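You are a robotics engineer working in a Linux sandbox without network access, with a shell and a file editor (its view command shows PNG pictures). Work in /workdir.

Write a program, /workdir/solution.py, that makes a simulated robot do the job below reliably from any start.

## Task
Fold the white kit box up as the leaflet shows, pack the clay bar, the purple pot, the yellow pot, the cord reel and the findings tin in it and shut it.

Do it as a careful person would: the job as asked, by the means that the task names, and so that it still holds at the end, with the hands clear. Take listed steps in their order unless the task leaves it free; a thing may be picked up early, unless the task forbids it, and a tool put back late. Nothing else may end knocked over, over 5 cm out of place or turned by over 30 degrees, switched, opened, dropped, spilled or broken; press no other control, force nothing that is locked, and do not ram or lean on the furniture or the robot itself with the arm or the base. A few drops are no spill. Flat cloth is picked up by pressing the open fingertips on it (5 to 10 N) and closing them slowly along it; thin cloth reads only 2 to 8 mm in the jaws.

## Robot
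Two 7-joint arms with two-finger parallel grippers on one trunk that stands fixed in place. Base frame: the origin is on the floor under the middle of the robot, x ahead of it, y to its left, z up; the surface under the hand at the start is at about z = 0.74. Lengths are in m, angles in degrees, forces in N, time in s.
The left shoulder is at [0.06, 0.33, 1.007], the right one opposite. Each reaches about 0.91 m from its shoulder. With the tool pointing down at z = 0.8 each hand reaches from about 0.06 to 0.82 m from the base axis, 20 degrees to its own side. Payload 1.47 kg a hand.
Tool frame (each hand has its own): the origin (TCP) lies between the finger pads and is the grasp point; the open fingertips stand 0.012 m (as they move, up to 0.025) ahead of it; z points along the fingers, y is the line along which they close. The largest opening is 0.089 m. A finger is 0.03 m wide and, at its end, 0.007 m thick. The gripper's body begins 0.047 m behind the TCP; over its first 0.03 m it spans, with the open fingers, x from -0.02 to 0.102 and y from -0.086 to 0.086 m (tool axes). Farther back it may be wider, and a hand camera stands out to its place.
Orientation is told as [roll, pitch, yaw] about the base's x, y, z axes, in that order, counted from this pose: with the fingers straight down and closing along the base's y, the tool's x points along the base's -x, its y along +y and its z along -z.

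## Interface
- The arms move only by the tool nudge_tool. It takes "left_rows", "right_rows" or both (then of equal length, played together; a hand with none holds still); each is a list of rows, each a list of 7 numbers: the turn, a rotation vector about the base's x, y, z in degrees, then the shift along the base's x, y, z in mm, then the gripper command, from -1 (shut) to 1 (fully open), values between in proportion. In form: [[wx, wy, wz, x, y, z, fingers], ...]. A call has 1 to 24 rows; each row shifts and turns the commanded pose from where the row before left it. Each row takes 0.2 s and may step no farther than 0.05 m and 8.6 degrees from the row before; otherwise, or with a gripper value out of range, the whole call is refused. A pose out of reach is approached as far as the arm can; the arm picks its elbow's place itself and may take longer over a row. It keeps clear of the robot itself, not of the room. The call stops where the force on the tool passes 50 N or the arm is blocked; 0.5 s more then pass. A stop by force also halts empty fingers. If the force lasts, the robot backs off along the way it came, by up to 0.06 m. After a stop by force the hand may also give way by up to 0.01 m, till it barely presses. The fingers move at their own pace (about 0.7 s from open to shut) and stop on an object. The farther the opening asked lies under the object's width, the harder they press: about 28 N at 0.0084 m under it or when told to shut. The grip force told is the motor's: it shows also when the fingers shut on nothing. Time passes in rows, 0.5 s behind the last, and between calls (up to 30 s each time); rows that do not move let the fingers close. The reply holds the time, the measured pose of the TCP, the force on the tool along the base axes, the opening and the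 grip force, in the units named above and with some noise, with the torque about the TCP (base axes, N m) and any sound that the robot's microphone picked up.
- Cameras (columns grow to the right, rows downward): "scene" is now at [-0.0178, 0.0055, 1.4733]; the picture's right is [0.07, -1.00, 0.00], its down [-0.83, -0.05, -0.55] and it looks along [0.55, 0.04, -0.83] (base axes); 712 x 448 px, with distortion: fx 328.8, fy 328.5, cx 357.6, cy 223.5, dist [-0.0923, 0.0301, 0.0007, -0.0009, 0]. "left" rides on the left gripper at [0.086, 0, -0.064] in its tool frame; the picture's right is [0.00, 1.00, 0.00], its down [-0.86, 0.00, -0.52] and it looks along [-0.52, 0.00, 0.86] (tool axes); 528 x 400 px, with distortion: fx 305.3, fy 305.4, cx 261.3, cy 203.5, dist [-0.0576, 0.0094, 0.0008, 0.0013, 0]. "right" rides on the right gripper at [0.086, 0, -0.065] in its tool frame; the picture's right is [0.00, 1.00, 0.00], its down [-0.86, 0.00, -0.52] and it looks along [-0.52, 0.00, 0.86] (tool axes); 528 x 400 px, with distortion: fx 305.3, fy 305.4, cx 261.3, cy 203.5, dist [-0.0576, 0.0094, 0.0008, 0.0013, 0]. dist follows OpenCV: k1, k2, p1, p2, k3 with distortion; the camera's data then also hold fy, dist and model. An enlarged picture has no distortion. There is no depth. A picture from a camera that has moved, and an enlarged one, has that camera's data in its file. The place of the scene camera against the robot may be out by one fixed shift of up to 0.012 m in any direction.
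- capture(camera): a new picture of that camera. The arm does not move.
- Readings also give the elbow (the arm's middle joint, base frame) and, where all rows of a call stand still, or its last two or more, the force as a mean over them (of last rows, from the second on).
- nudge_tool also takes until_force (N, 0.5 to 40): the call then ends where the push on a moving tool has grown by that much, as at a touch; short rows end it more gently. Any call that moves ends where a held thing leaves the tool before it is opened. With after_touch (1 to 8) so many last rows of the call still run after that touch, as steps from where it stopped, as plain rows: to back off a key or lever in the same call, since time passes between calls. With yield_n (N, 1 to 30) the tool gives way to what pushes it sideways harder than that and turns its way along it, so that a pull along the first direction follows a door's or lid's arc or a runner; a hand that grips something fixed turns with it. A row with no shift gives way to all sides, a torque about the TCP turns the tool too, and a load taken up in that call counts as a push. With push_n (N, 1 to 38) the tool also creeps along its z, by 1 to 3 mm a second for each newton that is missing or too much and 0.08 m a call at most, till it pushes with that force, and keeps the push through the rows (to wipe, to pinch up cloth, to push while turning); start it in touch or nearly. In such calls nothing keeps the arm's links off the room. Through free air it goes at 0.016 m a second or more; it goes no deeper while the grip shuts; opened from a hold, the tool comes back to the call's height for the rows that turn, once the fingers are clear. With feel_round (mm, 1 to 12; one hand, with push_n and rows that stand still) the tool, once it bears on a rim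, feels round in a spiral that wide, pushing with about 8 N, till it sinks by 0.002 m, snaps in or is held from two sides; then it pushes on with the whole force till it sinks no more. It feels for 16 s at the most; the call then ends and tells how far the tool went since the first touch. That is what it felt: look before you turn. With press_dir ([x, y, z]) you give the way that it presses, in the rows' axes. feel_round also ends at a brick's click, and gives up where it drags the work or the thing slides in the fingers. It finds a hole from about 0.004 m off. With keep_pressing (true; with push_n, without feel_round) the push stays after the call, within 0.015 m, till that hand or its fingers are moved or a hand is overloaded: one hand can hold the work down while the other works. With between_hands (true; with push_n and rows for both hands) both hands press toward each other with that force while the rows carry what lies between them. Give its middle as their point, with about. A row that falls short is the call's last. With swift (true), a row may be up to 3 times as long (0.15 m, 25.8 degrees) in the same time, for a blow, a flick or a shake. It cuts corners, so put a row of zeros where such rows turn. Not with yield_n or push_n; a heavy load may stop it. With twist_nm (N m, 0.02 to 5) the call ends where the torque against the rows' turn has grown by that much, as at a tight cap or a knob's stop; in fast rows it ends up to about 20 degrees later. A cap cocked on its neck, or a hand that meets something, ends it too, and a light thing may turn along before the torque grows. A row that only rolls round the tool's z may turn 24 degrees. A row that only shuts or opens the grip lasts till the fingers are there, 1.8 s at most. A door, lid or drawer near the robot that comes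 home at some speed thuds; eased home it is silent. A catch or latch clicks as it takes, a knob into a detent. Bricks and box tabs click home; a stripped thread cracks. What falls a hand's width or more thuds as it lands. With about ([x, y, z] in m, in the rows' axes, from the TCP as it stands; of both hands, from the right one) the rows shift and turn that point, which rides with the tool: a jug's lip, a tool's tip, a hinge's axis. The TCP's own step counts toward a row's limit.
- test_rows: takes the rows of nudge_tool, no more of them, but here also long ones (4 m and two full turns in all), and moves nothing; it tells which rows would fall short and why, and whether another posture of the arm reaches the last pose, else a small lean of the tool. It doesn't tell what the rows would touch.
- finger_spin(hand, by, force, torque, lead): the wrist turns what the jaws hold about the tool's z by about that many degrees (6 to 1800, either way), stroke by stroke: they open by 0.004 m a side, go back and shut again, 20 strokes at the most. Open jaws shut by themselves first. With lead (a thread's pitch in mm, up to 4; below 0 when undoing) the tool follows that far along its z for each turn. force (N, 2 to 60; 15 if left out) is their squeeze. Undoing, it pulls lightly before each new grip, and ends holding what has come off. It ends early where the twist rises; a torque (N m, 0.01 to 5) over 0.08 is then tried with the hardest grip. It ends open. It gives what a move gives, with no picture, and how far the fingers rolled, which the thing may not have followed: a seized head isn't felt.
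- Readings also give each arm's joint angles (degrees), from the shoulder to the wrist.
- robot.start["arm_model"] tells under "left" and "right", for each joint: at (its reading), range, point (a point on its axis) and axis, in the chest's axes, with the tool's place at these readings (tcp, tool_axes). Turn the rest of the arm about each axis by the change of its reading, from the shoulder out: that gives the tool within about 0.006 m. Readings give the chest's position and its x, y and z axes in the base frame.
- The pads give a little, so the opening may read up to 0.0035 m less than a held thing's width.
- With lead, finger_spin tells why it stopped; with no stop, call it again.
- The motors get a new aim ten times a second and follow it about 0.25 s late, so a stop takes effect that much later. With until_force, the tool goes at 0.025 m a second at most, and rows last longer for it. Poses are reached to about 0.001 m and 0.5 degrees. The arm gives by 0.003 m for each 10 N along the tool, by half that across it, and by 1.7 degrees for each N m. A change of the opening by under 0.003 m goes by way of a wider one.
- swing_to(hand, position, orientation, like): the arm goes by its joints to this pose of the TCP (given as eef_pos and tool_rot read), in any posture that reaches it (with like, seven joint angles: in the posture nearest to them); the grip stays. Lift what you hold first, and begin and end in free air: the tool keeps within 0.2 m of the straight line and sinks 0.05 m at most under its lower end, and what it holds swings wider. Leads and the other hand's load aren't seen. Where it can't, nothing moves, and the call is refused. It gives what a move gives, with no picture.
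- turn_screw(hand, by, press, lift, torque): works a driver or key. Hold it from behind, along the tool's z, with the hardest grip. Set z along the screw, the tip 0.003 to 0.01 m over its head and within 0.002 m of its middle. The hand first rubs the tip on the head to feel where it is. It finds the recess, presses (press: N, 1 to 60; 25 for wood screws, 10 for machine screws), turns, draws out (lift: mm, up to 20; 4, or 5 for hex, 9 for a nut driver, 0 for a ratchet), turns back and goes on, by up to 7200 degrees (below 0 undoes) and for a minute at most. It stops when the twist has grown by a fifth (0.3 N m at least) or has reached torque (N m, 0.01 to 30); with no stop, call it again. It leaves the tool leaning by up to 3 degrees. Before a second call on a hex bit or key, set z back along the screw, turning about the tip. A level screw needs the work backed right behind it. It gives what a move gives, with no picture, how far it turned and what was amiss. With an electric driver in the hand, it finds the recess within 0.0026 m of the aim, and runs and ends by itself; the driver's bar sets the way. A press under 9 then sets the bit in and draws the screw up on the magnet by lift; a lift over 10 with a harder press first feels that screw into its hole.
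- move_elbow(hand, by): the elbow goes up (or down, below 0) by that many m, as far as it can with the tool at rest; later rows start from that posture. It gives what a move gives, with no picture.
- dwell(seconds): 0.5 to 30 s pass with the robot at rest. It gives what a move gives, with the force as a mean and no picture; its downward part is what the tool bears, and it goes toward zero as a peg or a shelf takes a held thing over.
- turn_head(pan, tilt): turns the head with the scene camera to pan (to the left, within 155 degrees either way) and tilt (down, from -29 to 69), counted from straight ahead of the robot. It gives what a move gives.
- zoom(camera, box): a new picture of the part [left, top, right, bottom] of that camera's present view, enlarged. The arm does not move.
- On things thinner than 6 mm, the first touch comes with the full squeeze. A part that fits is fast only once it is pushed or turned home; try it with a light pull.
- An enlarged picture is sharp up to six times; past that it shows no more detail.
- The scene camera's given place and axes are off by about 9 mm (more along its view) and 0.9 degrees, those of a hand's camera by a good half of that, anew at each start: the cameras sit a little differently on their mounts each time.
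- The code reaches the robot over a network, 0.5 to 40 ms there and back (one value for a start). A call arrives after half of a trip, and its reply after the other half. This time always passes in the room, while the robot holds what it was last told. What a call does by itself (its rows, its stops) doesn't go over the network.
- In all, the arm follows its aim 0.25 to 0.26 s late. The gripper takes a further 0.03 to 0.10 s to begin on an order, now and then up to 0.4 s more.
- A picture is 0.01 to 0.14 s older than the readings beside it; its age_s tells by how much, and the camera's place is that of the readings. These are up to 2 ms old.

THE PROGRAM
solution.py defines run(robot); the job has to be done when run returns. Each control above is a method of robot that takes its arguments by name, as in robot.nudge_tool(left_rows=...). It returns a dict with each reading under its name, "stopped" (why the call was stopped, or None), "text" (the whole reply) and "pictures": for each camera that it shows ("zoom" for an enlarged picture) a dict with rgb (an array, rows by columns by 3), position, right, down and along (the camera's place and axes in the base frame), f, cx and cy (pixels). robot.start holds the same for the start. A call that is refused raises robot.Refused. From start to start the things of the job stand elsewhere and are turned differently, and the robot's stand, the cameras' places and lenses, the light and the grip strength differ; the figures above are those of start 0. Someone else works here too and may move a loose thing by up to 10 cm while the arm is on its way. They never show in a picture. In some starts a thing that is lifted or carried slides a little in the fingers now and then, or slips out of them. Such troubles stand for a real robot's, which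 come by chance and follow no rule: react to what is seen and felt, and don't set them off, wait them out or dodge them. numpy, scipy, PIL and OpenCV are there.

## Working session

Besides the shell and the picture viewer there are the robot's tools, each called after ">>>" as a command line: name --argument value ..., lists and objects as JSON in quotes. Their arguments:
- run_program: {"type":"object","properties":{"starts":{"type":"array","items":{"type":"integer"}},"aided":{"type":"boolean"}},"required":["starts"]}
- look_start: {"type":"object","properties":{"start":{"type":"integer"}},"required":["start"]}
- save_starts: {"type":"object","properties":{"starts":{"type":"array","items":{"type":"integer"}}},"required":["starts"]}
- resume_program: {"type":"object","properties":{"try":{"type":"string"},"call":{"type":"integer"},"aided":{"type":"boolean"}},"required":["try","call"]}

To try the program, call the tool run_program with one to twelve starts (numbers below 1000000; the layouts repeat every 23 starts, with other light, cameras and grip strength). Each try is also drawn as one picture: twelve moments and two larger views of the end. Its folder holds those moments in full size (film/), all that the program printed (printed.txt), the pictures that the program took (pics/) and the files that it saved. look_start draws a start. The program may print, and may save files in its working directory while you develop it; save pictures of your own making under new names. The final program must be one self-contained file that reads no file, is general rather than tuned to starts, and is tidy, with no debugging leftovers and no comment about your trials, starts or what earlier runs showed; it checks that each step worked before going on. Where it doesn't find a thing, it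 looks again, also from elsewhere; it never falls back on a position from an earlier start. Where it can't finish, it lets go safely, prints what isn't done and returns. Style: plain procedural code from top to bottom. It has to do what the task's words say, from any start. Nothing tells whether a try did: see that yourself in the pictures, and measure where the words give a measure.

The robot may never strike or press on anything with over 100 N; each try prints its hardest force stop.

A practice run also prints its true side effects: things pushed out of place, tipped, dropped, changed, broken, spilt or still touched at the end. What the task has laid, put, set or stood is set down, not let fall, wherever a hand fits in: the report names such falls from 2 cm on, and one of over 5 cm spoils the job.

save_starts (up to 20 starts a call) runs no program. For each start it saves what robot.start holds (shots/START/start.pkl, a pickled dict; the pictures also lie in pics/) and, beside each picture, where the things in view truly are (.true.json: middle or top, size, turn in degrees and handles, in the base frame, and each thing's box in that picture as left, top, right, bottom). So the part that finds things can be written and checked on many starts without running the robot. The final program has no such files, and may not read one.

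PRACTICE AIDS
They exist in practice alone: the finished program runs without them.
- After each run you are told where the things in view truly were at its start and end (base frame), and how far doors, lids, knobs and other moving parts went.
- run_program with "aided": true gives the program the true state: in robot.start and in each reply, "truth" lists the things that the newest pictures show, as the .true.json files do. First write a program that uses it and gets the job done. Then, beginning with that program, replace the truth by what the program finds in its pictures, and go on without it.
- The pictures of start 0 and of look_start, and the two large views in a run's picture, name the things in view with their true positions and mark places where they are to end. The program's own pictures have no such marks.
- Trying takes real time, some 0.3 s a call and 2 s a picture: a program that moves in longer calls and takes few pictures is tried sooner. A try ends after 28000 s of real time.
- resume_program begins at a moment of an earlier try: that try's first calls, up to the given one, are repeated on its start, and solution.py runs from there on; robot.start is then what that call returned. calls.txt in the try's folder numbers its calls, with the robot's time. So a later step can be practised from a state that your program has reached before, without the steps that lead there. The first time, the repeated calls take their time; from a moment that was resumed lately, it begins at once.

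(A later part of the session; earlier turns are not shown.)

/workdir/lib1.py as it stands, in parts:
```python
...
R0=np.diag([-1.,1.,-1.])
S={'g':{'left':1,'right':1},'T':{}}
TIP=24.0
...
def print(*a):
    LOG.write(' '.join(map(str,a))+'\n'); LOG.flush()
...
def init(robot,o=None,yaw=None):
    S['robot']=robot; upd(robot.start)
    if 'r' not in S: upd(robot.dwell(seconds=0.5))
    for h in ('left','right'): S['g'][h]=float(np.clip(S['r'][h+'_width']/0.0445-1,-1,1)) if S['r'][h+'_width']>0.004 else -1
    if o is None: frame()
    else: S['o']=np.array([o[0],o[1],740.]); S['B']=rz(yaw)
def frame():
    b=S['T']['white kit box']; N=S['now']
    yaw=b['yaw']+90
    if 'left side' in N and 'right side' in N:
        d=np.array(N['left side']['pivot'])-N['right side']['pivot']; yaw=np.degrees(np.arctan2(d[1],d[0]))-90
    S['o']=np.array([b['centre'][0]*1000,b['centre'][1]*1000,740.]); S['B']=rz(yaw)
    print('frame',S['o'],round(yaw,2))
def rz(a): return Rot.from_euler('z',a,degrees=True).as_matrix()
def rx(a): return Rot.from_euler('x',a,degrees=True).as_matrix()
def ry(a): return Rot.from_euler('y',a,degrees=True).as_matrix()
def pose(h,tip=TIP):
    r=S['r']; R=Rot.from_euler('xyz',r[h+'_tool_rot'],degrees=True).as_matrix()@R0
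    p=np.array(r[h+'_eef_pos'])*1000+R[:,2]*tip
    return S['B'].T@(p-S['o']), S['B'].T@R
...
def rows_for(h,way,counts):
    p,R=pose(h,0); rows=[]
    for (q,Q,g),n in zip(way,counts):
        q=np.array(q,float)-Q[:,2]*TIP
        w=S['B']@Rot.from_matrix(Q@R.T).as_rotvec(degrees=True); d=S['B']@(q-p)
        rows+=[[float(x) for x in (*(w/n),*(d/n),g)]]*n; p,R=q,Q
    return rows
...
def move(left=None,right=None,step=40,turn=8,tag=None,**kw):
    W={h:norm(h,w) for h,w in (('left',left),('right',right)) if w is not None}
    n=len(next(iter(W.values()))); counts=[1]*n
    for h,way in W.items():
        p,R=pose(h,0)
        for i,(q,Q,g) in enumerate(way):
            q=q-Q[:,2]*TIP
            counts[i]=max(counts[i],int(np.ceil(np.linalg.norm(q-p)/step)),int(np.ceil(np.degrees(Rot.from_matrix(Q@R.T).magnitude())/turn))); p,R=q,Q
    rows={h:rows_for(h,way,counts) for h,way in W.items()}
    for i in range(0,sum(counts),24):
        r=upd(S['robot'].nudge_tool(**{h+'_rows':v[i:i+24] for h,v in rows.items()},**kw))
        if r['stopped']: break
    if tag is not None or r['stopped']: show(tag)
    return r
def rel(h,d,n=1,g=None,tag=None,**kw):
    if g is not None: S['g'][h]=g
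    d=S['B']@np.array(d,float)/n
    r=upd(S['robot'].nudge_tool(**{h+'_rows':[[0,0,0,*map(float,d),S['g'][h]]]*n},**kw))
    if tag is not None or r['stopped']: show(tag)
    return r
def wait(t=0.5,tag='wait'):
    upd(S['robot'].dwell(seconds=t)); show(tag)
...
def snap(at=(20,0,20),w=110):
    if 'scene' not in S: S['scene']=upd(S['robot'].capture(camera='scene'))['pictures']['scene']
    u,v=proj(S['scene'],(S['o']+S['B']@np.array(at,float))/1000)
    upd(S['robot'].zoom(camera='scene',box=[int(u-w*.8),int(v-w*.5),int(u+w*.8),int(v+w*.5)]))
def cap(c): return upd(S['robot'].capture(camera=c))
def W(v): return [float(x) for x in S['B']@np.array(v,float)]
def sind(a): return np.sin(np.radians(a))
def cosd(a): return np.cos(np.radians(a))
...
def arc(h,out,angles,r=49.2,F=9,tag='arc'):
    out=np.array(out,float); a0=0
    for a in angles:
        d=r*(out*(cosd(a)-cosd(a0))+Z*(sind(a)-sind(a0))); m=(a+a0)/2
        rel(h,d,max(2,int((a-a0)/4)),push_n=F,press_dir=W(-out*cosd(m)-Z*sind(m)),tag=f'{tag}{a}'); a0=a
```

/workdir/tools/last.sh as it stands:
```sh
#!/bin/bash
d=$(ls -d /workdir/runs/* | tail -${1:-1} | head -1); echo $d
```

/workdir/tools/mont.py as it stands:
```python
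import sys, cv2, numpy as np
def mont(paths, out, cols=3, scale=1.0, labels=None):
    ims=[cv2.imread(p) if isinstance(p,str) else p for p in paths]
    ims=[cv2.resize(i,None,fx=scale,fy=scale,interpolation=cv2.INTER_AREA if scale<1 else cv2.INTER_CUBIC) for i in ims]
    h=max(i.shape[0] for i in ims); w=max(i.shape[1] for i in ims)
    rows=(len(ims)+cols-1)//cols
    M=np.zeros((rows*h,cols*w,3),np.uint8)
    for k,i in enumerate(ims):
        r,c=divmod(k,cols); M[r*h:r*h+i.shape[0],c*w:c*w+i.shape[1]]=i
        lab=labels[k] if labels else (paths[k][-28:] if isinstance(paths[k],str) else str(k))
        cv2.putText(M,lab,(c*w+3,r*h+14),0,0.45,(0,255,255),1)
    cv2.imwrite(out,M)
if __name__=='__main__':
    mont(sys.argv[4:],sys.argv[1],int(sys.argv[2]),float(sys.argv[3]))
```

```bash
cd /workdir; d=$(tools/last.sh); sed 's/L\[[^]]*\] f\[[^]]*\]//' $d/log.txt
```

```text
frame [538.  68. 740.] -6.13
[5.8] None:  R[-0.3 -149.4 13. ] f[0.1 -0.2 -0.1] box[0. 0. 1.] y-96 t0 STOP touch
[7.9] press:  R[-0.7 -149.5 13.2] f[-0.5 -0.7 -0.6] box[1.1 -0.9 1. ] y-96 t0
[9.8] touch:  R[-0.9 -149.1 0.6] f[-0.4 0.2 0.4] box[1.1 -0.9 1. ] y-96 t0 STOP touch
[11.9] more:  R[-0.3 -144.1 0.5] f[-1.3 -9.2 4.4] box[1.1 -0.9 1. ] y-96 t0
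[13.0] arc12:  R[-0.5 -143.6 7.9] f[-0.3 -8.2 -1.1] RS9 box[1.1 -0.9 1. ] y-96 t0
[14.1] arc24:  R[-0.1 -140.7 16.9] f[-0. -9.9 -1.1] RS20 box[1.1 -0.9 1. ] y-96 t0
[15.2] arc36:  R[0.2 -135. 27.6] f[-1.1 -9.8 1.5] RS34 box[1.1 -0.9 1. ] y-96 t0
[16.3] arc48:  R[0.4 -126.5 36.9] f[-2. -8.9 4. ] RS49 box[1.1 -0.9 1. ] y-96 t0
[17.4] arc60:  R[0.6 -115.5 44.6] f[-2.4 -6.8 5.9] RS65 box[1.1 -0.9 1. ] y-96 t0
[18.5] arc75:  R[0.4 -101.8 49.4] f[-0.8 -3.5 5.6] RS82 box[1.1 -0.9 1. ] y-96 t0
[19.6] arc90:  R[1. -87.7 49.8] f[-0.9 -1.6 5.1] RS98 box[1.1 -0.9 1. ] y-96 t0
[20.9] off:  R[-0.6 -149.7 59.5] f[-0.9 -0.1 -0.2] RS47 box[1.1 -0.9 1. ] y-96 t0
[24.4] wait:  R[-1.2 -149.9 59.1] f[0. -0.3 -0.5] RS47 box[1.1 -0.9 1. ] y-96 t0
[27.7] in:  R[0.8 -130.2 6.7] f[0.6 -0.1 -0.4] RS47 box[2.1 -0.8 1. ] y-96 t0
[28.6] in:  R[0.4 -114.9 5.5] f[-0.5 -0.6 -1.8] RS57 box[2.1 -0.8 1. ] y-96 t0
[29.5] in:  R[-0.7 -105.8 13.9] f[-1.6 -3. -0.9] RS76 box[2.1 -0.8 1. ] y-96 t0
[30.2] in:  R[-0.9 -98.8 15. ] f[-1.9 -6.2 -1.1] RS92 box[2.1 -0.8 1. ] y-96 t0
[31.5] over:  R[0.7 -89. 30.2] f[-0.7 -4.1 0.5] RS113 box[2.1 -0.8 1. ] y-96 t0
[32.5] wait:  R[0.7 -89.1 30.2] f[-1.1 -3.3 0.1] RS113 box[2.1 -0.8 1. ] y-96 t0
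[33.6] off:  R[-0.1 -138.2 50.5] f[0.3 -0.7 0.4] RS58 box[2.1 -0.8 1. ] y-96 t0
[36.1] wait:  R[0.1 -138.6 50.1] f[0. -0.4 1. ] RS58 box[2.1 -0.8 1. ] y-96 t0
[38.1] over:  R[-1.2 -74.3 37. ] f[-0.4 -3.2 0.7] RS122 box[2.1 -0.8 1. ] y-96 t0
[39.1] wait:  R[-1.3 -74.2 36.9] f[-0.1 -4.2 0.6] RS122 box[2.1 -0.8 1. ] y-96 t0
[40.2] off:  R[-0.9 -138.2 51.1] f[0.5 -0.5 0.2] RS65 box[2.1 -0.8 1. ] y-96 t0
[42.7] wait:  R[-0.8 -138.2 50.4] f[-0.3 0.3 -0.8] RS65 box[2.1 -0.8 1. ] y-96 t0
[45.1] over:  R[0.9 -63.8 30. ] f[1. -10.1 3.5] RS139 RF-7 RB-7 box[2.1 -0.8 1. ] y-96 t0
[46.1] wait:  R[0.8 -62.8 29.9] f[1.1 -8.2 2. ] RS140 RF-11 RB-11 box[2.1 -0.8 1. ] y-96 t0
[48.0] off:  R[-2.5 -135.2 49.7] f[-0.3 0.4 0.4] RS74 box[2.1 -0.8 1. ] y-96 t0
[50.5] wait:  R[-2.4 -135.2 49.9] f[-1.6 -0.1 0.4] RS74 box[2.1 -0.8 1. ] y-96 t0
[53.1] over:  R[4.5 -65.3 24.3] f[0.1 -0.8 3.7] LS1 RS136 RF-4 RB-4 box[4.1 8.5 1. ] y-96 t0 STOP stopped in row 5 (left hand): the force on the tool passed its limit at 50 N (the readings are from after the stop); the commanded pose is now the measured one | stops so far: 1, the hardest at 50 N
[54.1] wait:  R[4.5 -65. 23.8] f[-1.7 -1.9 4.3] LS1 RS136 RF-4 RB-4 box[4.1 8.5 1. ] y-96 t0 | stops so far: 1, the hardest at 50 N
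[56.0] off:  R[-2.3 -141.4 49. ] f[0.3 -0.2 1.1] LS1 RS77 RF-1 RB-1 box[4.1 8.5 1. ] y-96 t0 | stops so far: 1, the hardest at 50 N
[58.5] wait:  R[-2.4 -141.4 48.8] f[-0.3 0.7 0. ] LS1 RS77 RF-1 RB-1 box[4.1 8.5 1. ] y-96 t0 | stops so far: 1, the hardest at 50 N
[61.0] over:  R[4.3 -57.3 14.4] f[1.4 -7.2 9.3] LS1 RS138 RF-6 RB-6 box[7.5 23.9 1. ] y-96 t0 | stops so far: 1, the hardest at 50 N
[62.0] wait:  R[4.3 -57.2 14.2] f[1.1 -5.3 8.2] LS1 RS138 RF-8 RB-8 box[7.5 23.9 1. ] y-96 t0 | stops so far: 1, the hardest at 50 N
[63.2] off:  R[-3.2 -139.1 45.6] f[-0.2 -0.5 -0.2] LS1 RS79 RF-1 RB-1 box[8.6 23. 1. ] y-96 t0 | stops so far: 1, the hardest at 50 N
[65.7] wait:  R[-3.2 -139.2 45.6] f[1.4 -0. 0.3] LS1 RS79 RF-1 RB-1 box[8.6 23. 1. ] y-96 t0 | stops so far: 1, the hardest at 50 N
[68.8] off:  R[0.1 -148.2 25.7] f[0.1 0.5 -0.6] LS1 RS79 RF-1 RB-1 box[8.7 22.1 1. ] y-96 t0 | stops so far: 1, the hardest at 50 N
[72.3] wait:  R[0.2 -149.4 25.8] f[0.4 -0.7 0.1] LS1 RS79 RF-1 RB-1 box[8.7 22.1 1. ] y-96 t0 | stops so far: 1, the hardest at 50 N
[92.8] wait:  R[0.2 -149.4 25.8] f[-0.1 0.5 0. ] LS1 RS79 RF-1 RB-1 box[8.7 22.1 1. ] y-96 t0 | stops so far: 1, the hardest at 50 N
```

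```bash
cd /workdir; cat > steps1.py <<'E'
HAND={1:'left',-1:'right'}
def hold(s,x,y,tilt=25,F=25,R=None):
    h=HAND[s]; R=rx(-s*tilt)@R0 if R is None else R
    p=pose(h)[0]
    move(**{h:[((p[0],p[1],max(p[2],80)),None,-1),((x,y,80),R),((x,y,10),)]})
    rel(h,(0,0,-20),8,until_force=3)
    rel(h,(0,0,0),8,push_n=F,keep_pressing=True,press_dir=[0,0,-1],tag='press')
def lift_edge(h,edge,out,R,angles,r=49.2,F=9):
    out=np.array(out,float); p=np.array([*edge,0])+out*11
    q=pose(h)[0]
    move(**{h:[((q[0],q[1],max(q[2],80)),None,-1),(p+80*Z,R),(p+8*Z,)]})
    rel(h,(0,0,-9),6,until_force=2)
    rel(h,(0,0,0),8,push_n=F,press_dir=W(-out),tag='edge')
    arc(h,out,angles,r,F)
def away(s,y=200,x=0):
    h=HAND[s]; p=pose(h)[0]
    move(**{h:[((p[0],p[1],max(p[2],90)),),((x,s*y,110),R0)]})
def side(s):
    h=HAND[s]
    lift_edge(h,(0,s*138.2),(0,s,0),R0,(12,24,36,48,60,75,90,105,120))
    move(**{h:[(pose(h)[0]+(0,s*10,20),),((0,s*130,80),)]},tag='off')
def ear(s,e,top=150):
    h=HAND[s]
    hinge=np.array([e*73.3,s*95.,22]); r=40
    def at(a,r=r,off=8): 
        d=np.array([e*cosd(a),-s*sind(a),0]); n=np.array([e*sind(a),s*cosd(a),0])
        return hinge+d*r+n*(off+abs(15*sind(a)))
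    p=at(0,off=22)
    move(**{h:[(p+60*Z,R0),(p,)]},tag='ear')
    for a in (30,60,90,120,135,top):
        move(**{h:[(at(a-15),),(at(a),)]},step=10,tag=f'e{a}')
    snap()
    move(**{h:[(at(110),),(at(110)+60*Z,)]},step=20,tag='eoff')
E
cat lib1.py steps1.py > solution.py; cat >> solution.py <<'E'
def run(robot):
    init(robot)
    away(1); away(-1,150)
    snap()
    hold(1,0,45); side(-1)
    away(1); hold(-1,0,-35); side(1)
    snap()
    ear(1,-1); ear(1,1)
    away(-1,150); hold(1,0,35)
    ear(-1,-1); ear(-1,1)
    away(-1,150); away(1)
    snap()
E
cat > tools/lg.sh <<'E'
#!/bin/bash
# usage: lg.sh [L|R|-] [regex]  : last log, dropping one hand's readings
d=$(/workdir/tools/last.sh)
case $1 in L) f='s/R\[[^]]*\] f\[[^]]*\]//';; R) f='s/L\[[^]]*\] f\[[^]]*\]//';; *) f='';; esac
grep -E "${2:-.}" $d/log.txt | sed -e "$f" -e 's/| stops so far.*//' -e 's/ t0$//'
E
chmod +x tools/lg.sh
```

```text
(no output)
```

>>> run_program --starts '[0]' --aided true

```text
start 0: the program ran to its end; ended at 110 s after 81 calls; force stops 1, the hardest at 50 N; side effects: none; picture: runs/012_start0/film.png
truly, at the start (base frame, m): white kit box middle [0.538, 0.068, 0.741], turned -96.0 degrees; clay bar middle [0.565, -0.179, 0.751], turned 156.0 degrees; white kit box inside top [0.539, 0.068, 0.743], turned -96.0 degrees; purple pot middle [0.65, -0.196, 0.752], turned 101.0 degrees; yellow pot middle [0.857, -0.227, 0.752], turned -34.0 degrees; cord reel middle [0.394, -0.128, 0.752], turned -37.0 degrees; findings tin middle [0.308, -0.121, 0.75], turned 87.0 degrees; white kit box front wall middle [0.437, 0.079, 0.741], turned to -0.0 degrees (shut 90.0, open 0.0); white kit box wall top middle [0.409, 0.082, 0.741], turned to -0.0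 degrees (shut 90.0, open 0.0); white kit box left front ear middle [0.448, 0.192, 0.741], turned to -0.0 degrees (shut 90.0, open 0.0); white kit box inner wall middle [0.382, 0.085, 0.741], turned to 0.0 degrees (shut 90.0, open 0.0); white kit box left side middle [0.55, 0.181, 0.741], turned to 0.0 degrees (shut 90.0, open 0.0); leaflet middle [0.58, -0.363, 0.873], turned 180.0 degrees; white kit box right front ear middle [0.424, -0.034, 0.741], turned to -0.0 degrees (shut 90.0, open 0.0); white kit box right side middle [0.525, -0.045, 0.741], turned to 0.0 degrees (shut 90.0, open 0.0); white kit box back wall middle [0.638, 0.057, 0.741], turned to -0.0 degrees (shut 90.0, open 0.0)
truly, at the end (base frame, m): white kit box middle [0.549, 0.067, 0.741], turned -99.0 degrees; clay bar middle [0.565, -0.179, 0.751], turned 156.0 degrees; white kit box inside top [0.551, 0.067, 0.743], turned -99.0 degrees; purple pot middle [0.65, -0.196, 0.752], turned 101.0 degrees; yellow pot middle [0.857, -0.227, 0.752], turned -34.0 degrees; cord reel middle [0.394, -0.128, 0.752], turned -37.0 degrees; findings tin middle [0.308, -0.121, 0.75], turned 87.0 degrees; white kit box right side middle [0.533, -0.03, 0.764], turned to 65.9 degrees (shut 90.0, open 0.0); white kit box right front ear middle [0.432, -0.014, 0.764], turned to -1.3 degrees (shut 90.0, open 0.0); white kit box left side middle [0.568, 0.18, 0.742], turned to 1.2 degrees (shut 90.0, open 0.0); white kit box right back ear middle [0.632, -0.047, 0.764], turned to -1.3 degrees (shut 90.0, open 0.0); white kit box left front ear middle [0.467, 0.196, 0.743], turned to 1.2 degrees (shut 90.0, open 0.0); white kit box left back ear middle [0.667, 0.163, 0.743], turned to 1.1 degrees (shut 90.0, open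 0.0); white kit box front wall middle [0.449, 0.084, 0.742], turned to 0.9 degrees (shut 90.0, open 0.0); white kit box back wall middle [0.649, 0.051, 0.741], turned to 0.0 degrees (shut 90.0, open 0.0); white kit box wall top middle [0.422, 0.088, 0.742], turned to -0.0 degrees (shut 90.0, open 0.0)
truly, parts that move: white kit box front wall turns from 90 (shut) to 0 (open) degrees: -0 at the start, -0 to 0.9 on the way, 0.9 at the end; white kit box wall top turns from 90 (shut) to 0 (open) degrees: -0 at the start, -0 to -0 on the way, -0 at the end; white kit box left front ear turns from 90 (shut) to 0 (open) degrees: -0 at the start, -0 to 1.2 on the way, 1.2 at the end; white kit box inner wall turns from 90 (shut) to 0 (open) degrees: 0 at the start, 0 to 0 on the way, -0 at the end; white kit box left side turns from 90 (shut) to 0 (open) degrees: 0 at the start, 0 to 1.2 on the way, 1.2 at the end; white kit box right front ear turns from 90 (shut) to 0 (open) degrees: -0 at the start, -3 to -0 on the way, -1.3 at the end; white kit box right side turns from 90 (shut) to 0 (open) degrees: 0 at the start, 0 to 134.5 on the way, 65.9 at the end; white kit box back wall turns from 90 (shut) to 0 (open) degrees: -0 at the start, -0 to 0.3 on the way, 0 at the end
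```

```bash
cd /workdir; tools/lg.sh - 'arc(24|90|105|120)|edge|off|e[0-9]'; d=$(tools/last.sh); python3 tools/mont.py view/a.png 3 0.8 $(ls $d/pics/*zoom.png | tail -6)
```

```text
[17.9] edge: L[-0.5 44.5 3.4] f[-8.1 3. 24.6] R[0.8 -143.2 0.3] f[-2. -9.2 3.4] box[1. 0.1 1. ] y-96
[20.1] arc24: L[-0.3 44.7 3.4] f[-8. 3.2 25.8] R[1.1 -139.7 17.3] f[0. -10.8 0.1] RS21 box[1. 0.1 1. ] y-96
[25.6] arc90: L[0.7 45.1 3.6] f[-7. 2.9 25. ] R[2.2 -86.1 49.9] f[0.1 -2. 5. ] RS98 box[1.9 1.2 1. ] y-96
[26.7] arc105: L[0.6 45.1 3.6] f[-6.1 3.9 24.6] R[1.6 -74.8 42.7] f[0.9 -2.7 1.2] RS116 box[1.9 1.2 1. ] y-96
[27.9] arc120: L[0.8 45.1 3.6] f[-6.4 2.8 23.9] R[1.1 -65.3 31.9] f[-0.2 -1.5 4.3] RS134 box[1.9 1.2 1. ] y-96
[29.0] off: L[0.8 45. 3.6] f[-6. 4.2 24.9] R[-0.6 -129.4 78. ] f[1.3 0.7 -0.3] RS67 box[1.9 1.2 1. ] y-96
[42.1] edge: L[0.5 128.6 3.3] f[-0.5 2. 1.4] R[2.1 -34.1 3.6] f[-5.1 -6.2 24.7] RS55 box[4.4 5.5 1. ] y-96
[44.4] arc24: L[0.7 102.6 18.8] f[-0.3 -0.1 -0.7] R[2.3 -34.1 3.2] f[-4.9 -5.5 24.2] RS55 box[4.4 5.5 1. ] y-96
[49.9] arc90: L[2.5 32.7 3.7] f[-0.6 7.8 2.6] R[2.6 -33.8 3.3] f[-6.1 -6. 22.4] RS53 box[5.4 5.6 1. ] y-96
[51.0] arc105: L[4.8 29.3 3. ] f[-4.9 23.2 14.8] R[4.2 -35.3 3.4] f[-6.4 -10.7 24.8] RS52 box[6.5 4.7 1. ] y-96
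[52.1] arc120: L[8.5 24.5 3. ] f[-8.4 34.7 28. ] R[7.2 -39.2 3.5] f[-3.6 -16.9 25.5] RS51 box[9.9 1.1 1. ] y-96
[53.6] off: L[-7.9 110.1 68.6] f[0.4 0.1 0.9] R[7.7 -35.9 3.4] f[-0.1 -6.5 24.6] RS51 box[10.6 4.2 1. ] y-96
[56.5] e30: L[-114.3 87.9 22.1] f[-0.4 -0.4 1.1] R[7.7 -35.6 3.4] f[1.2 -5.4 24.8] RS51 box[10.6 4.2 1. ] y-96
[57.4] e60: L[-110.9 71.6 21.6] f[0.5 -0.7 0. ] R[7.7 -35.6 3.4] f[0.5 -5.5 24.1] RS51 box[10.6 4.2 1. ] y-96
[58.7] e90: L[-97.7 54.3 22.2] f[-0.6 0.4 0.4] R[7.7 -35.5 3.4] f[1.6 -5.5 24.4] RS51 box[10.6 4.2 1. ] y-96
[60.0] e120: L[-71.1 48. 21.5] f[-0. -0.7 0. ] R[7.7 -35.5 3.4] f[-0.5 -7.5 24.6] RS51 box[10.6 4.2 1. ] y-96
[61.1] e135: L[-58.5 54.5 21.3] f[0.1 0.2 -0.9] R[7.7 -35.4 3.4] f[-0.3 -5.7 25.3] RS51 box[10.6 4.2 1. ] y-96
[62.2] e150: L[-46.5 61.6 23.5] f[-0. 1. 0.5] R[7.7 -35.4 3.4] f[-0.2 -6.4 25.2] RS51 box[10.6 4.2 1. ] y-96
[63.7] eoff: L[-80.2 48.1 79.6] f[0.5 0.7 -0.7] R[7.7 -35.3 3.4] f[0.2 -4.6 23. ] RS51 box[10.6 4.2 1. ] y-96
[67.2] e30: L[113.7 89.5 21.2] f[0. -0.4 0. ] R[7.8 -35.3 3.6] f[0.7 -5.7 25.3] RS51 box[10.6 4.2 1. ] y-96
[68.1] e60: L[112.4 69.9 22.2] f[-0.3 -0.3 -0.6] R[7.8 -35.2 3.6] f[0.1 -4.4 24.3] RS51 box[10.6 4.2 1. ] y-96
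[69.4] e90: L[96.9 55.2 23. ] f[0.1 -0.2 0.6] R[7.8 -35.2 3.6] f[1. -4.1 24.2] RS51 box[10.6 4.2 1. ] y-96
[70.7] e120: L[71.2 49.4 21.6] f[-0.9 0.5 0. ] R[7.8 -35.2 3.6] f[-0.1 -5. 24.2] RS51 box[10.6 4.2 1. ] y-96
[71.8] e135: L[58.4 54.3 21.9] f[-0.3 -0.2 0.7] R[7.8 -35.1 3.6] f[0.2 -5.1 24.6] RS51 box[10.6 4.2 1. ] y-96
[72.9] e150: L[45.4 61.8 22. ] f[-0.6 0.6 0.5] R[7.8 -35.1 3.6] f[0.1 -4.9 24.4] RS51 box[10.6 4.2 1. ] y-96
[75.2] eoff: L[81.7 50.6 81.2] f[0.4 0.4 0. ] R[7.8 -35. 3.6] f[1.2 -4.4 24.3] RS51 box[10.6 4.2 1. ] y-96
[86.3] e30: L[8.9 40. 3.6] f[0.9 8.9 25.1] R[-115.8 -80.4 21. ] f[1. 0. 0.4] RS47 RF-3 box[16.9 10.9 1. ] y-101
[87.2] e60: L[8.9 39.9 3.6] f[1.6 8.9 23.8] R[-111.1 -71.4 22.2] f[0.3 0.4 0.6] RS50 RF-2 box[16.9 10.9 1. ] y-101
[88.5] e90: L[8.9 39.9 3.6] f[2. 7.9 23.4] R[-96. -53.7 21.6] f[-0.5 0.8 -0.4] RS50 RF-2 box[16.9 10.9 1. ] y-101
[90.0] e120: L[8.8 39.8 3.6] f[1.3 8. 23.7] R[-70.7 -49.7 22.5] f[-0.3 -0.1 0. ] RS50 RF-2 box[16.9 10.9 1. ] y-101
[91.0] e135: L[8.8 39.7 3.6] f[1. 8.6 23.2] R[-59.3 -54.4 22.4] f[0.7 0.3 -0.8] RS50 RF-2 box[17. 9.9 1. ] y-101
[92.2] e150: L[8.8 39.6 3.6] f[0.4 8.5 23.7] R[-46. -61.6 21.9] f[0.2 0.4 0. ] RS50 RF-2 box[17. 9.9 1. ] y-101
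[93.7] eoff: L[8.8 39.5 3.6] f[1.3 7.3 23.9] R[-81.6 -47.8 81. ] f[0.6 -0.7 -0.4] RS50 RF-2 box[17. 9.9 1. ] y-101
[97.3] e30: L[4.3 41.9 3.7] f[-5. 11.9 24.1] R[129.1 -98.2 36.4] f[3.1 -24. 27.5] RS49 RB-3 box[15.2 17.7 1. ] y-94
[99.0] e60: L[2.7 37.6 5.2] f[-0.2 -0.4 0. ] R[118.6 -39.7 52.4] f[0.4 0.7 5.6] LS1 RS66 LF1 LB1 RB-1 FW1 box[10.9 1.2 1. ] y-99 t0 STOP stopped in row 4 (left hand): the force on the tool passed its limit at 50 N (the readings are from after the stop); the commanded pose is now the measured one 
[100.8] e90: L[4.1 37. 4.8] f[1.1 -0.3 2.2] R[91.6 -57.4 8.5] f[-0.1 -0.5 0.9] LS1 RS66 LF1 RB-1 FW1 RW1 box[11. 0.2 1. ] y-99 t0 
[102.2] e120: L[4.2 37. 4.7] f[0. 0. 1.9] R[71.2 -50.1 21.8] f[-0.2 1. -0.4] LS1 RS66 LF1 LB1 RB-1 FW1 box[11. 0.2 1. ] y-99 t0 
[103.3] e135: L[4.1 37. 4.7] f[-0. 0.1 3.3] R[58.7 -54.2 21.9] f[-0.5 0. 0. ] LS1 RS66 LF1 LB1 RB-1 FW1 box[11. 0.2 1. ] y-99 t0 
[104.4] e150: L[4.1 37. 4.7] f[-0.2 -0. 2.4] R[45.7 -61.9 21.4] f[-0.4 0.3 0.4] LS1 RS66 LF1 RF-1 LB1 RB-1 FW1 box[11. 0.2 1. ] y-99 t0 
[106.1] eoff: L[3.9 37.1 4.7] f[-0.2 0.2 1.8] R[80.4 -48.5 83.1] f[0.6 0.3 -0.6] LS1 RS66 LF1 LB1 RB-1 FW1 box[11. 0.2 1. ] y-99 t0 
```

View /workdir/view/a.png

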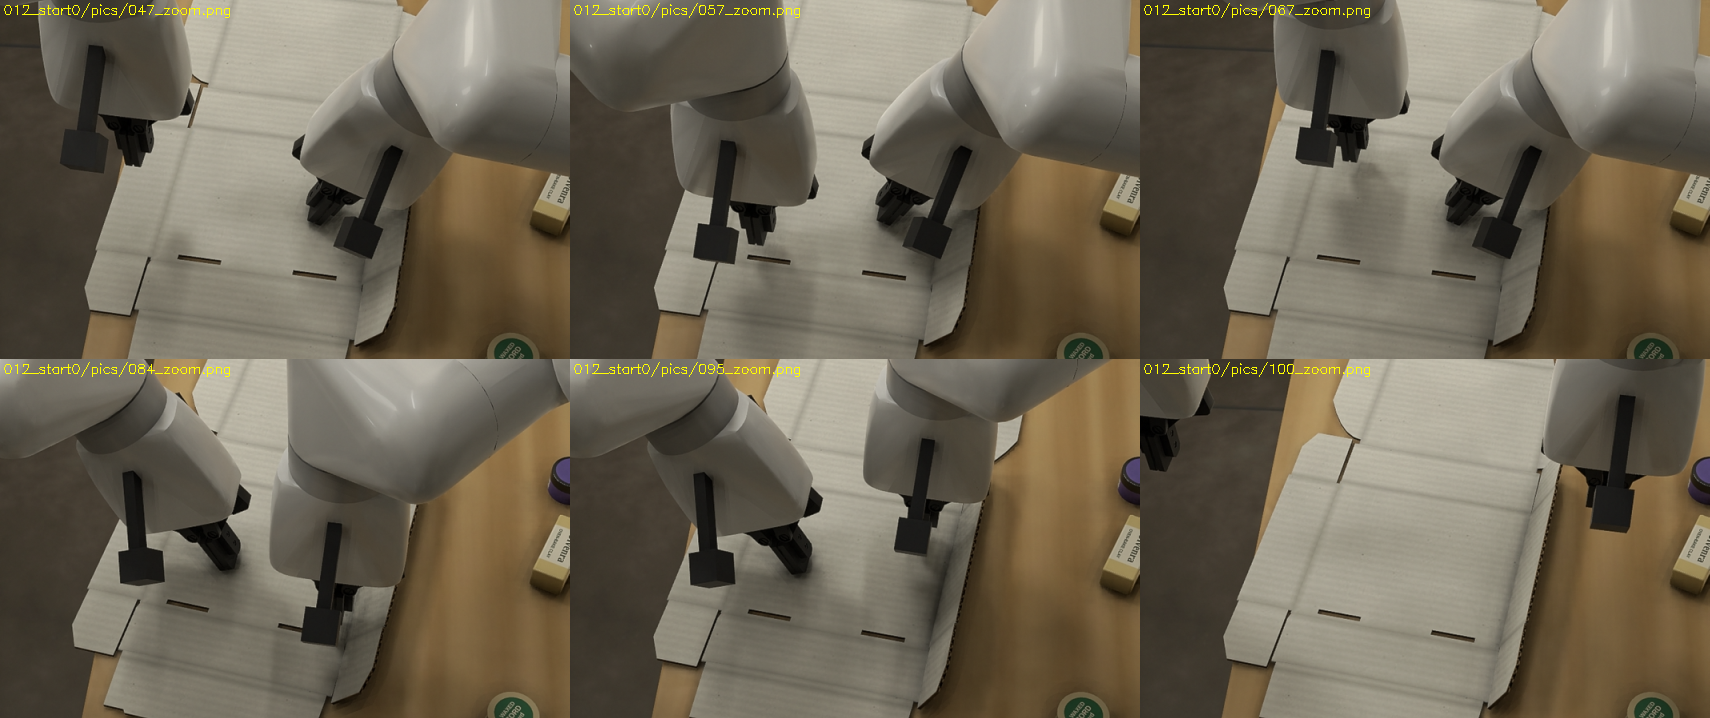

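```bash
cd /workdir; python3 - <<'E'
s=open('lib1.py').read()
s=s.replace('''    yaw=b['yaw']+90
    if 'left side' in N''','''    yaw=b['yaw']+90
    if 'left side' in N''')
s=s.replace("    print('frame',S['o'],round(yaw,2))","    print('frame',S['o'],round(yaw,2))\ndef tipoff(g): return float(np.interp(g,[-1,-0.5,0,0.5,1],[24,23.3,21.5,17.5,11]))")
s=s.replace("def pose(h,tip=TIP):\n","def pose(h,tip=None):\n    if tip is None: tip=tipoff(S['r'][h+'_width']/0.0445-1)\n")
s=s.replace("q=np.array(q,float)-Q[:,2]*TIP","q=np.array(q,float)-Q[:,2]*tipoff(g)").replace("q=q-Q[:,2]*TIP","q=q-Q[:,2]*tipoff(g)")
open('lib1.py','w').write(s)
s=open('steps1.py').read()
a=s.index('def hold'); b=s.index('def lift_edge')
s=s[:a]+'''def hold(s,x,y,tilt=12,F=25,R=None,g=0):
    h=HAND[s]; R=rx(-s*tilt)@rz(-s*90)@R0 if R is None else R
    p=pose(h)[0]
    move(**{h:[((p[0],p[1],max(p[2],80)),None,g),((x,y,80),R),((x,y,9),)]},tag='hold')
    rel(h,(0,0,-12),8,until_force=3,tag='touch')
    rel(h,(0,0,0),8,push_n=F,keep_pressing=True,press_dir=[0,0,-1],tag='press')
    frame()
'''+s[b:]
s=s.replace("(12,24,36,48,60,75,90,105,120))","(12,24,36,48,60,75,90,105,115))\n    wait(WAIT[s])")
s=s.replace("move(**{h:[((p[0],p[1],max(p[2],90)),),((x,s*y,110),R0)]})","move(**{h:[((p[0],p[1],max(p[2],90)),),((x,s*y,110),R0)]},tag='away')")
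s+="WAIT={1:30,-1:10}\n"
open('steps1.py','w').write(s)
E
cat lib1.py steps1.py > solution.py; cat >> solution.py <<'E'
def run(robot):
    init(robot)
    away(1); away(-1,150)
    snap()
    hold(1,0,40); side(-1)
    cap('left'); snap()
    away(1); hold(-1,0,-35); side(1)
    cap('right'); snap()
    wait(20)
E
```

```text
(no output)
```

>>> run_program --starts '[0]' --aided true

```text
start 0: the program ran to its end; ended at 116 s after 44 calls; force stops 0; side effects: kit box leaflet is still touched; picture: runs/013_start0/film.png
truly, at the start (base frame, m): white kit box middle [0.538, 0.068, 0.741], turned -96.0 degrees; clay bar middle [0.565, -0.179, 0.751], turned 156.0 degrees; white kit box inside top [0.539, 0.068, 0.743], turned -96.0 degrees; purple pot middle [0.65, -0.196, 0.752], turned 101.0 degrees; yellow pot middle [0.857, -0.227, 0.752], turned -34.0 degrees; cord reel middle [0.394, -0.128, 0.752], turned -37.0 degrees; findings tin middle [0.308, -0.121, 0.75], turned 87.0 degrees; white kit box front wall middle [0.437, 0.079, 0.741], turned to -0.0 degrees (shut 90.0, open 0.0); white kit box wall top middle [0.409, 0.082, 0.741], turned to -0.0 degrees (shut 90.0, open 0.0); white kit box left front ear middle [0.448, 0.192, 0.741], turned to -0.0 degrees (shut 90.0, open 0.0); white kit box inner wall middle [0.382, 0.085, 0.741], turned to 0.0 degrees (shut 90.0, open 0.0); white kit box left side middle [0.55, 0.181, 0.741], turned to 0.0 degrees (shut 90.0, open 0.0); leaflet middle [0.58, -0.363, 0.873], turned 180.0 degrees; white kit box right front ear middle [0.424, -0.034, 0.741], turned to -0.0 degrees (shut 90.0, open 0.0); white kit box right side middle [0.525, -0.045, 0.741], turned to 0.0 degrees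 (shut 90.0, open 0.0); white kit box back wall middle [0.638, 0.057, 0.741], turned to -0.0 degrees (shut 90.0, open 0.0)
truly, at the end (base frame, m): white kit box middle [0.544, 0.061, 0.741], turned -96.0 degrees; clay bar middle [0.565, -0.179, 0.751], turned 156.0 degrees; white kit box inside top [0.545, 0.061, 0.743], turned -96.0 degrees; purple pot middle [0.65, -0.196, 0.752], turned 101.0 degrees; yellow pot middle [0.857, -0.227, 0.752], turned -34.0 degrees; cord reel middle [0.394, -0.128, 0.752], turned -37.0 degrees; findings tin middle [0.308, -0.121, 0.75], turned 87.0 degrees; white kit box left side middle [0.555, 0.174, 0.742], turned to 0.2 degrees (shut 90.0, open 0.0); white kit box right side middle [0.533, -0.052, 0.742], turned to 0.2 degrees (shut 90.0, open 0.0); white kit box front wall middle [0.443, 0.071, 0.742], turned to 0.0 degrees (shut 90.0, open 0.0); white kit box right front ear middle [0.431, -0.042, 0.742], turned to 0.1 degrees (shut 90.0, open 0.0); white kit box left back ear middle [0.655, 0.164, 0.742], turned to 0.2 degrees (shut 90.0, open 0.0); white kit box back wall middle [0.645, 0.051, 0.742], turned to 0.0 degrees (shut 90.0, open 0.0); white kit box left front ear middle [0.453, 0.184, 0.742], turned to 0.0 degrees (shut 90.0, open 0.0); white kit box right back ear middle [0.633, -0.062, 0.742], turned to 0.1 degrees (shut 90.0, open 0.0); white kit box wall top middle [0.415, 0.074, 0.742], turned to -0.0 degrees (shut 90.0, open 0.0)
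truly, parts that move: white kit box front wall turns from 90 (shut) to 0 (open) degrees: -0 at the start, -0 to -0 on the way, 0 at the end; white kit box wall top turns from 90 (shut) to 0 (open) degrees: -0 at the start, -0 to -0 on the way, -0 at the end; white kit box left front ear turns from 90 (shut) to 0 (open) degrees: -0 at the start, -0 to -0 on the way, 0 at the end; white kit box inner wall turns from 90 (shut) to 0 (open) degrees: 0 at the start, 0 to 0 on the way, -0 at the end; white kit box left side turns from 90 (shut) to 0 (open) degrees: 0 at the start, -0.1 to 0.2 on the way, 0.2 at the end; white kit box right front ear turns from 90 (shut) to 0 (open) degrees: -0 at the start, -0 to 0.1 on the way, 0.1 at the end; white kit box right side turns from 90 (shut) to 0 (open) degrees: 0 at the start, 0 to 0.2 on the way, 0.2 at the end; white kit box back wall turns from 90 (shut) to 0 (open) degrees: -0 at the start, -0 to -0 on the way, 0 at the end
```

```bash
cd /workdir; tools/lg.sh - 'arc(115)|edge|off|wait|hold|press|away|frame'; d=$(tools/last.sh); python3 tools/mont.py view/a.png 2 0.8 $(ls $d/pics/*.png | tail -4)
```

```text
frame [538.  68. 740.] -6.13
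[2.3] away: L[1.4 199.7 111.7] f[0.2 -1.3 0.7] w89 R[-98.2 -297.7 301.2] f[0.1 0.1 -0.3] w89 box[0. 0. 1.] y-96
[5.1] away: L[1.5 201.1 111. ] f[0.2 -0.7 0.2] w89 R[3. -148.7 111.1] f[-0.1 0.4 0.2] w89 box[0. 0. 1.] y-96
[7.7] hold: L[-0.6 105. 91.3] f[0.1 -0.9 -0.6] w44 R[2.8 -148.8 110.9] f[0.5 -0.3 -0.2] w89 box[0. 0. 1.] y-96 t0 | left hand out of reach, approached as far as the arm can: row 9 (row 9: joint 7 at its end (1 is at the shoulder); short by 0.012 m and 8.0 degrees)
[10.9] press: L[-2.6 106. 65. ] f[0.3 -0.7 0.5] w44 R[2.8 -148.9 110.9] f[0.3 -0.8 -0.4] w89 box[0. 0. 1.] y-96 t0 | left hand out of reach, approached as far as the arm can: row 3 (row 3: joint 7 at its end (1 is at the shoulder); short by 0.0 m and 0.0 degrees)
frame [538.  68. 740.] -6.13
[16.5] edge: L[-2.7 105.7 51.3] f[0. 0. -0.5] w44 R[-1.8 -120.2 0.4] f[0.4 -0.8 0.1] box[2.4 24.4 2. ] y-98
[26.3] arc115: L[-2.8 105.6 51.5] f[-1.3 -0.4 0.2] w44 R[2.5 2.2 3.1] f[-0.6 -4. 15. ] box[5.6 41.8 1. ] y-99
[36.8] wait: L[-2.8 105.5 51.4] f[-0.6 0.7 -0.3] w44 R[2.6 2.4 3. ] f[0.9 -3.7 13.8] box[5.6 41.8 1. ] y-99
[39.0] off: L[-2.7 105.9 51.3] f[-0.1 0.7 -0.7] w44 R[-2.6 -130.7 70. ] f[-0.7 0.7 -0.3] box[4.7 40.7 1. ] y-99
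[41.2] away: L[-0.1 201. 110.9] f[0.2 -0.3 0.2] w44 R[-2.8 -130.6 70.2] f[-0.1 -0.3 0.1] box[4.7 40.7 1. ] y-99
[44.1] hold: L[-0.1 201.1 110.7] f[0.5 -0.3 0.4] w44 R[-3.1 -51.9 83.7] f[-0.3 -0. -1.1] w44 box[4.7 40.7 1. ] y-99 t0 STOP stopped in row 13 (right hand): the arm was blocked (forearm on something outside); the commanded pose is now the measured one | right hand out of reach, approached as far as the arm can: row 12 (row 12: joint 7 at its end (1 is at the shoulder); short by 0.005 m and 5.0 degrees) | the right forearm leant on something, up to 37 N 
[48.5] press: L[-0.3 200.8 110.9] f[0. 0.9 -0.5] w44 R[-0.2 -49.9 73.8] f[-0.4 -0.2 0. ] w44 box[4.7 40.7 1. ] y-99 t0 STOP stopped in row 5 (right hand): the arm was blocked (forearm on something outside); the commanded pose is now the measured one | the right forearm leant on something, up to 56 N | hardest press of base, trunk or arm so far: 56 N 
frame [547. 108. 740.] -9.04
[53.6] edge: L[0.8 119.7 -0.5] f[0.7 -0.3 0.3] R[0.3 -91. 74.4] f[0.1 -0.9 0.2] w44 box[2.1 -26. 2. ] y-97 t0 | the right forearm leant on something, up to 7 N | hardest press of base, trunk or arm so far: 56 N 
[54.7] arc12: L[0.2 106.8 8. ] f[-1.1 -0.1 -0.5] R[0.3 -91. 74.4] f[-0.3 -0.1 -0.7] w44 box[2.7 -29.9 2. ] y-96 t0 | the right forearm leant on something, up to 7 N | hardest press of base, trunk or arm so far: 56 N 
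[55.9] arc24: L[0.4 93.1 14.4] f[0.1 -0.4 -1.3] R[0.3 -91. 74.4] f[0.2 0.3 -0.4] w44 box[2.7 -29.9 2. ] y-96 t0 | the right forearm leant on something, up to 7 N | hardest press of base, trunk or arm so far: 56 N 
[57.0] arc36: L[0.6 78.2 18.3] f[-0.5 0.4 0.5] R[0.3 -91. 74.4] f[-0.2 -0.3 0.3] w44 box[2.7 -29.9 2. ] y-96 t0 | the right forearm leant on something, up to 7 N | hardest press of base, trunk or arm so far: 56 N 
[58.1] arc48: L[-0.3 62.7 18.2] f[-0.2 1.4 -0.3] R[0.3 -91. 74.4] f[-0.2 -0.7 -0.9] w44 box[2.7 -29.9 2. ] y-96 t0 | the right forearm leant on something, up to 7 N | hardest press of base, trunk or arm so far: 56 N 
[59.2] arc60: L[0.3 48. 15.2] f[0.1 -0.7 0.2] R[0.3 -91. 74.4] f[0.1 0. 0. ] w44 box[2.7 -29.9 2. ] y-96 t0 | the right forearm leant on something, up to 7 N | hardest press of base, trunk or arm so far: 56 N 
[60.3] arc75: L[-0.6 31.6 8.8] f[0.5 -0.1 1. ] R[0.3 -91. 74.4] f[0.5 -0.8 -0.4] w44 box[2.7 -29.9 2. ] y-96 t0 | the right forearm leant on something, up to 7 N | hardest press of base, trunk or arm so far: 56 N 
[61.4] arc90: L[0.6 18. 3.3] f[-0.6 1.7 6. ] R[0.3 -91. 74.4] f[0.5 -0.9 0.6] w44 box[3.1 -31.9 1. ] y-96 t0 | the right forearm leant on something, up to 7 N | hardest press of base, trunk or arm so far: 56 N 
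[62.5] arc105: L[1.9 6.4 3.2] f[-1.1 4.2 10.9] R[0.2 -91. 74.4] f[-0.4 0.2 0.4] w44 box[4.3 -39.8 1. ] y-96 t0 | the right forearm leant on something, up to 7 N | hardest press of base, trunk or arm so far: 56 N 
[63.4] arc115: L[2.6 -1.8 3. ] f[-0.3 5.3 14.2] R[0.1 -91. 74.5] f[-0.1 0.3 0.3] w44 box[5.4 -46.7 1. ] y-96 t0 | the right forearm leant on something, up to 7 N | hardest press of base, trunk or arm so far: 56 N 
[93.9] wait: L[2.6 -2.8 3. ] f[0.4 3.3 13.9] R[0.2 -91.1 74.5] f[-0.3 -0.4 -0.1] w44 box[5.4 -46.7 1. ] y-96 t0 | the right forearm leant on something, up to 6 N | hardest press of base, trunk or arm so far: 56 N 
[95.4] off: L[-3.2 130.2 71.2] f[0.2 -0.1 0.9] R[0.3 -91.1 74.4] f[-0.4 -0.3 -0.9] w44 box[4.4 -46.9 1. ] y-96 t0 | the right forearm leant on something, up to 7 N | hardest press of base, trunk or arm so far: 56 N 
[115.9] wait: L[-3.2 130. 71.3] f[-0.1 -0.2 0.2] R[0.3 -90.9 74.4] f[-0.4 -0.4 -0.5] w44 box[4.4 -46.9 1. ] y-96 t0 | the right forearm leant on something, up to 7 N | hardest press of base, trunk or arm so far: 56 N 
```

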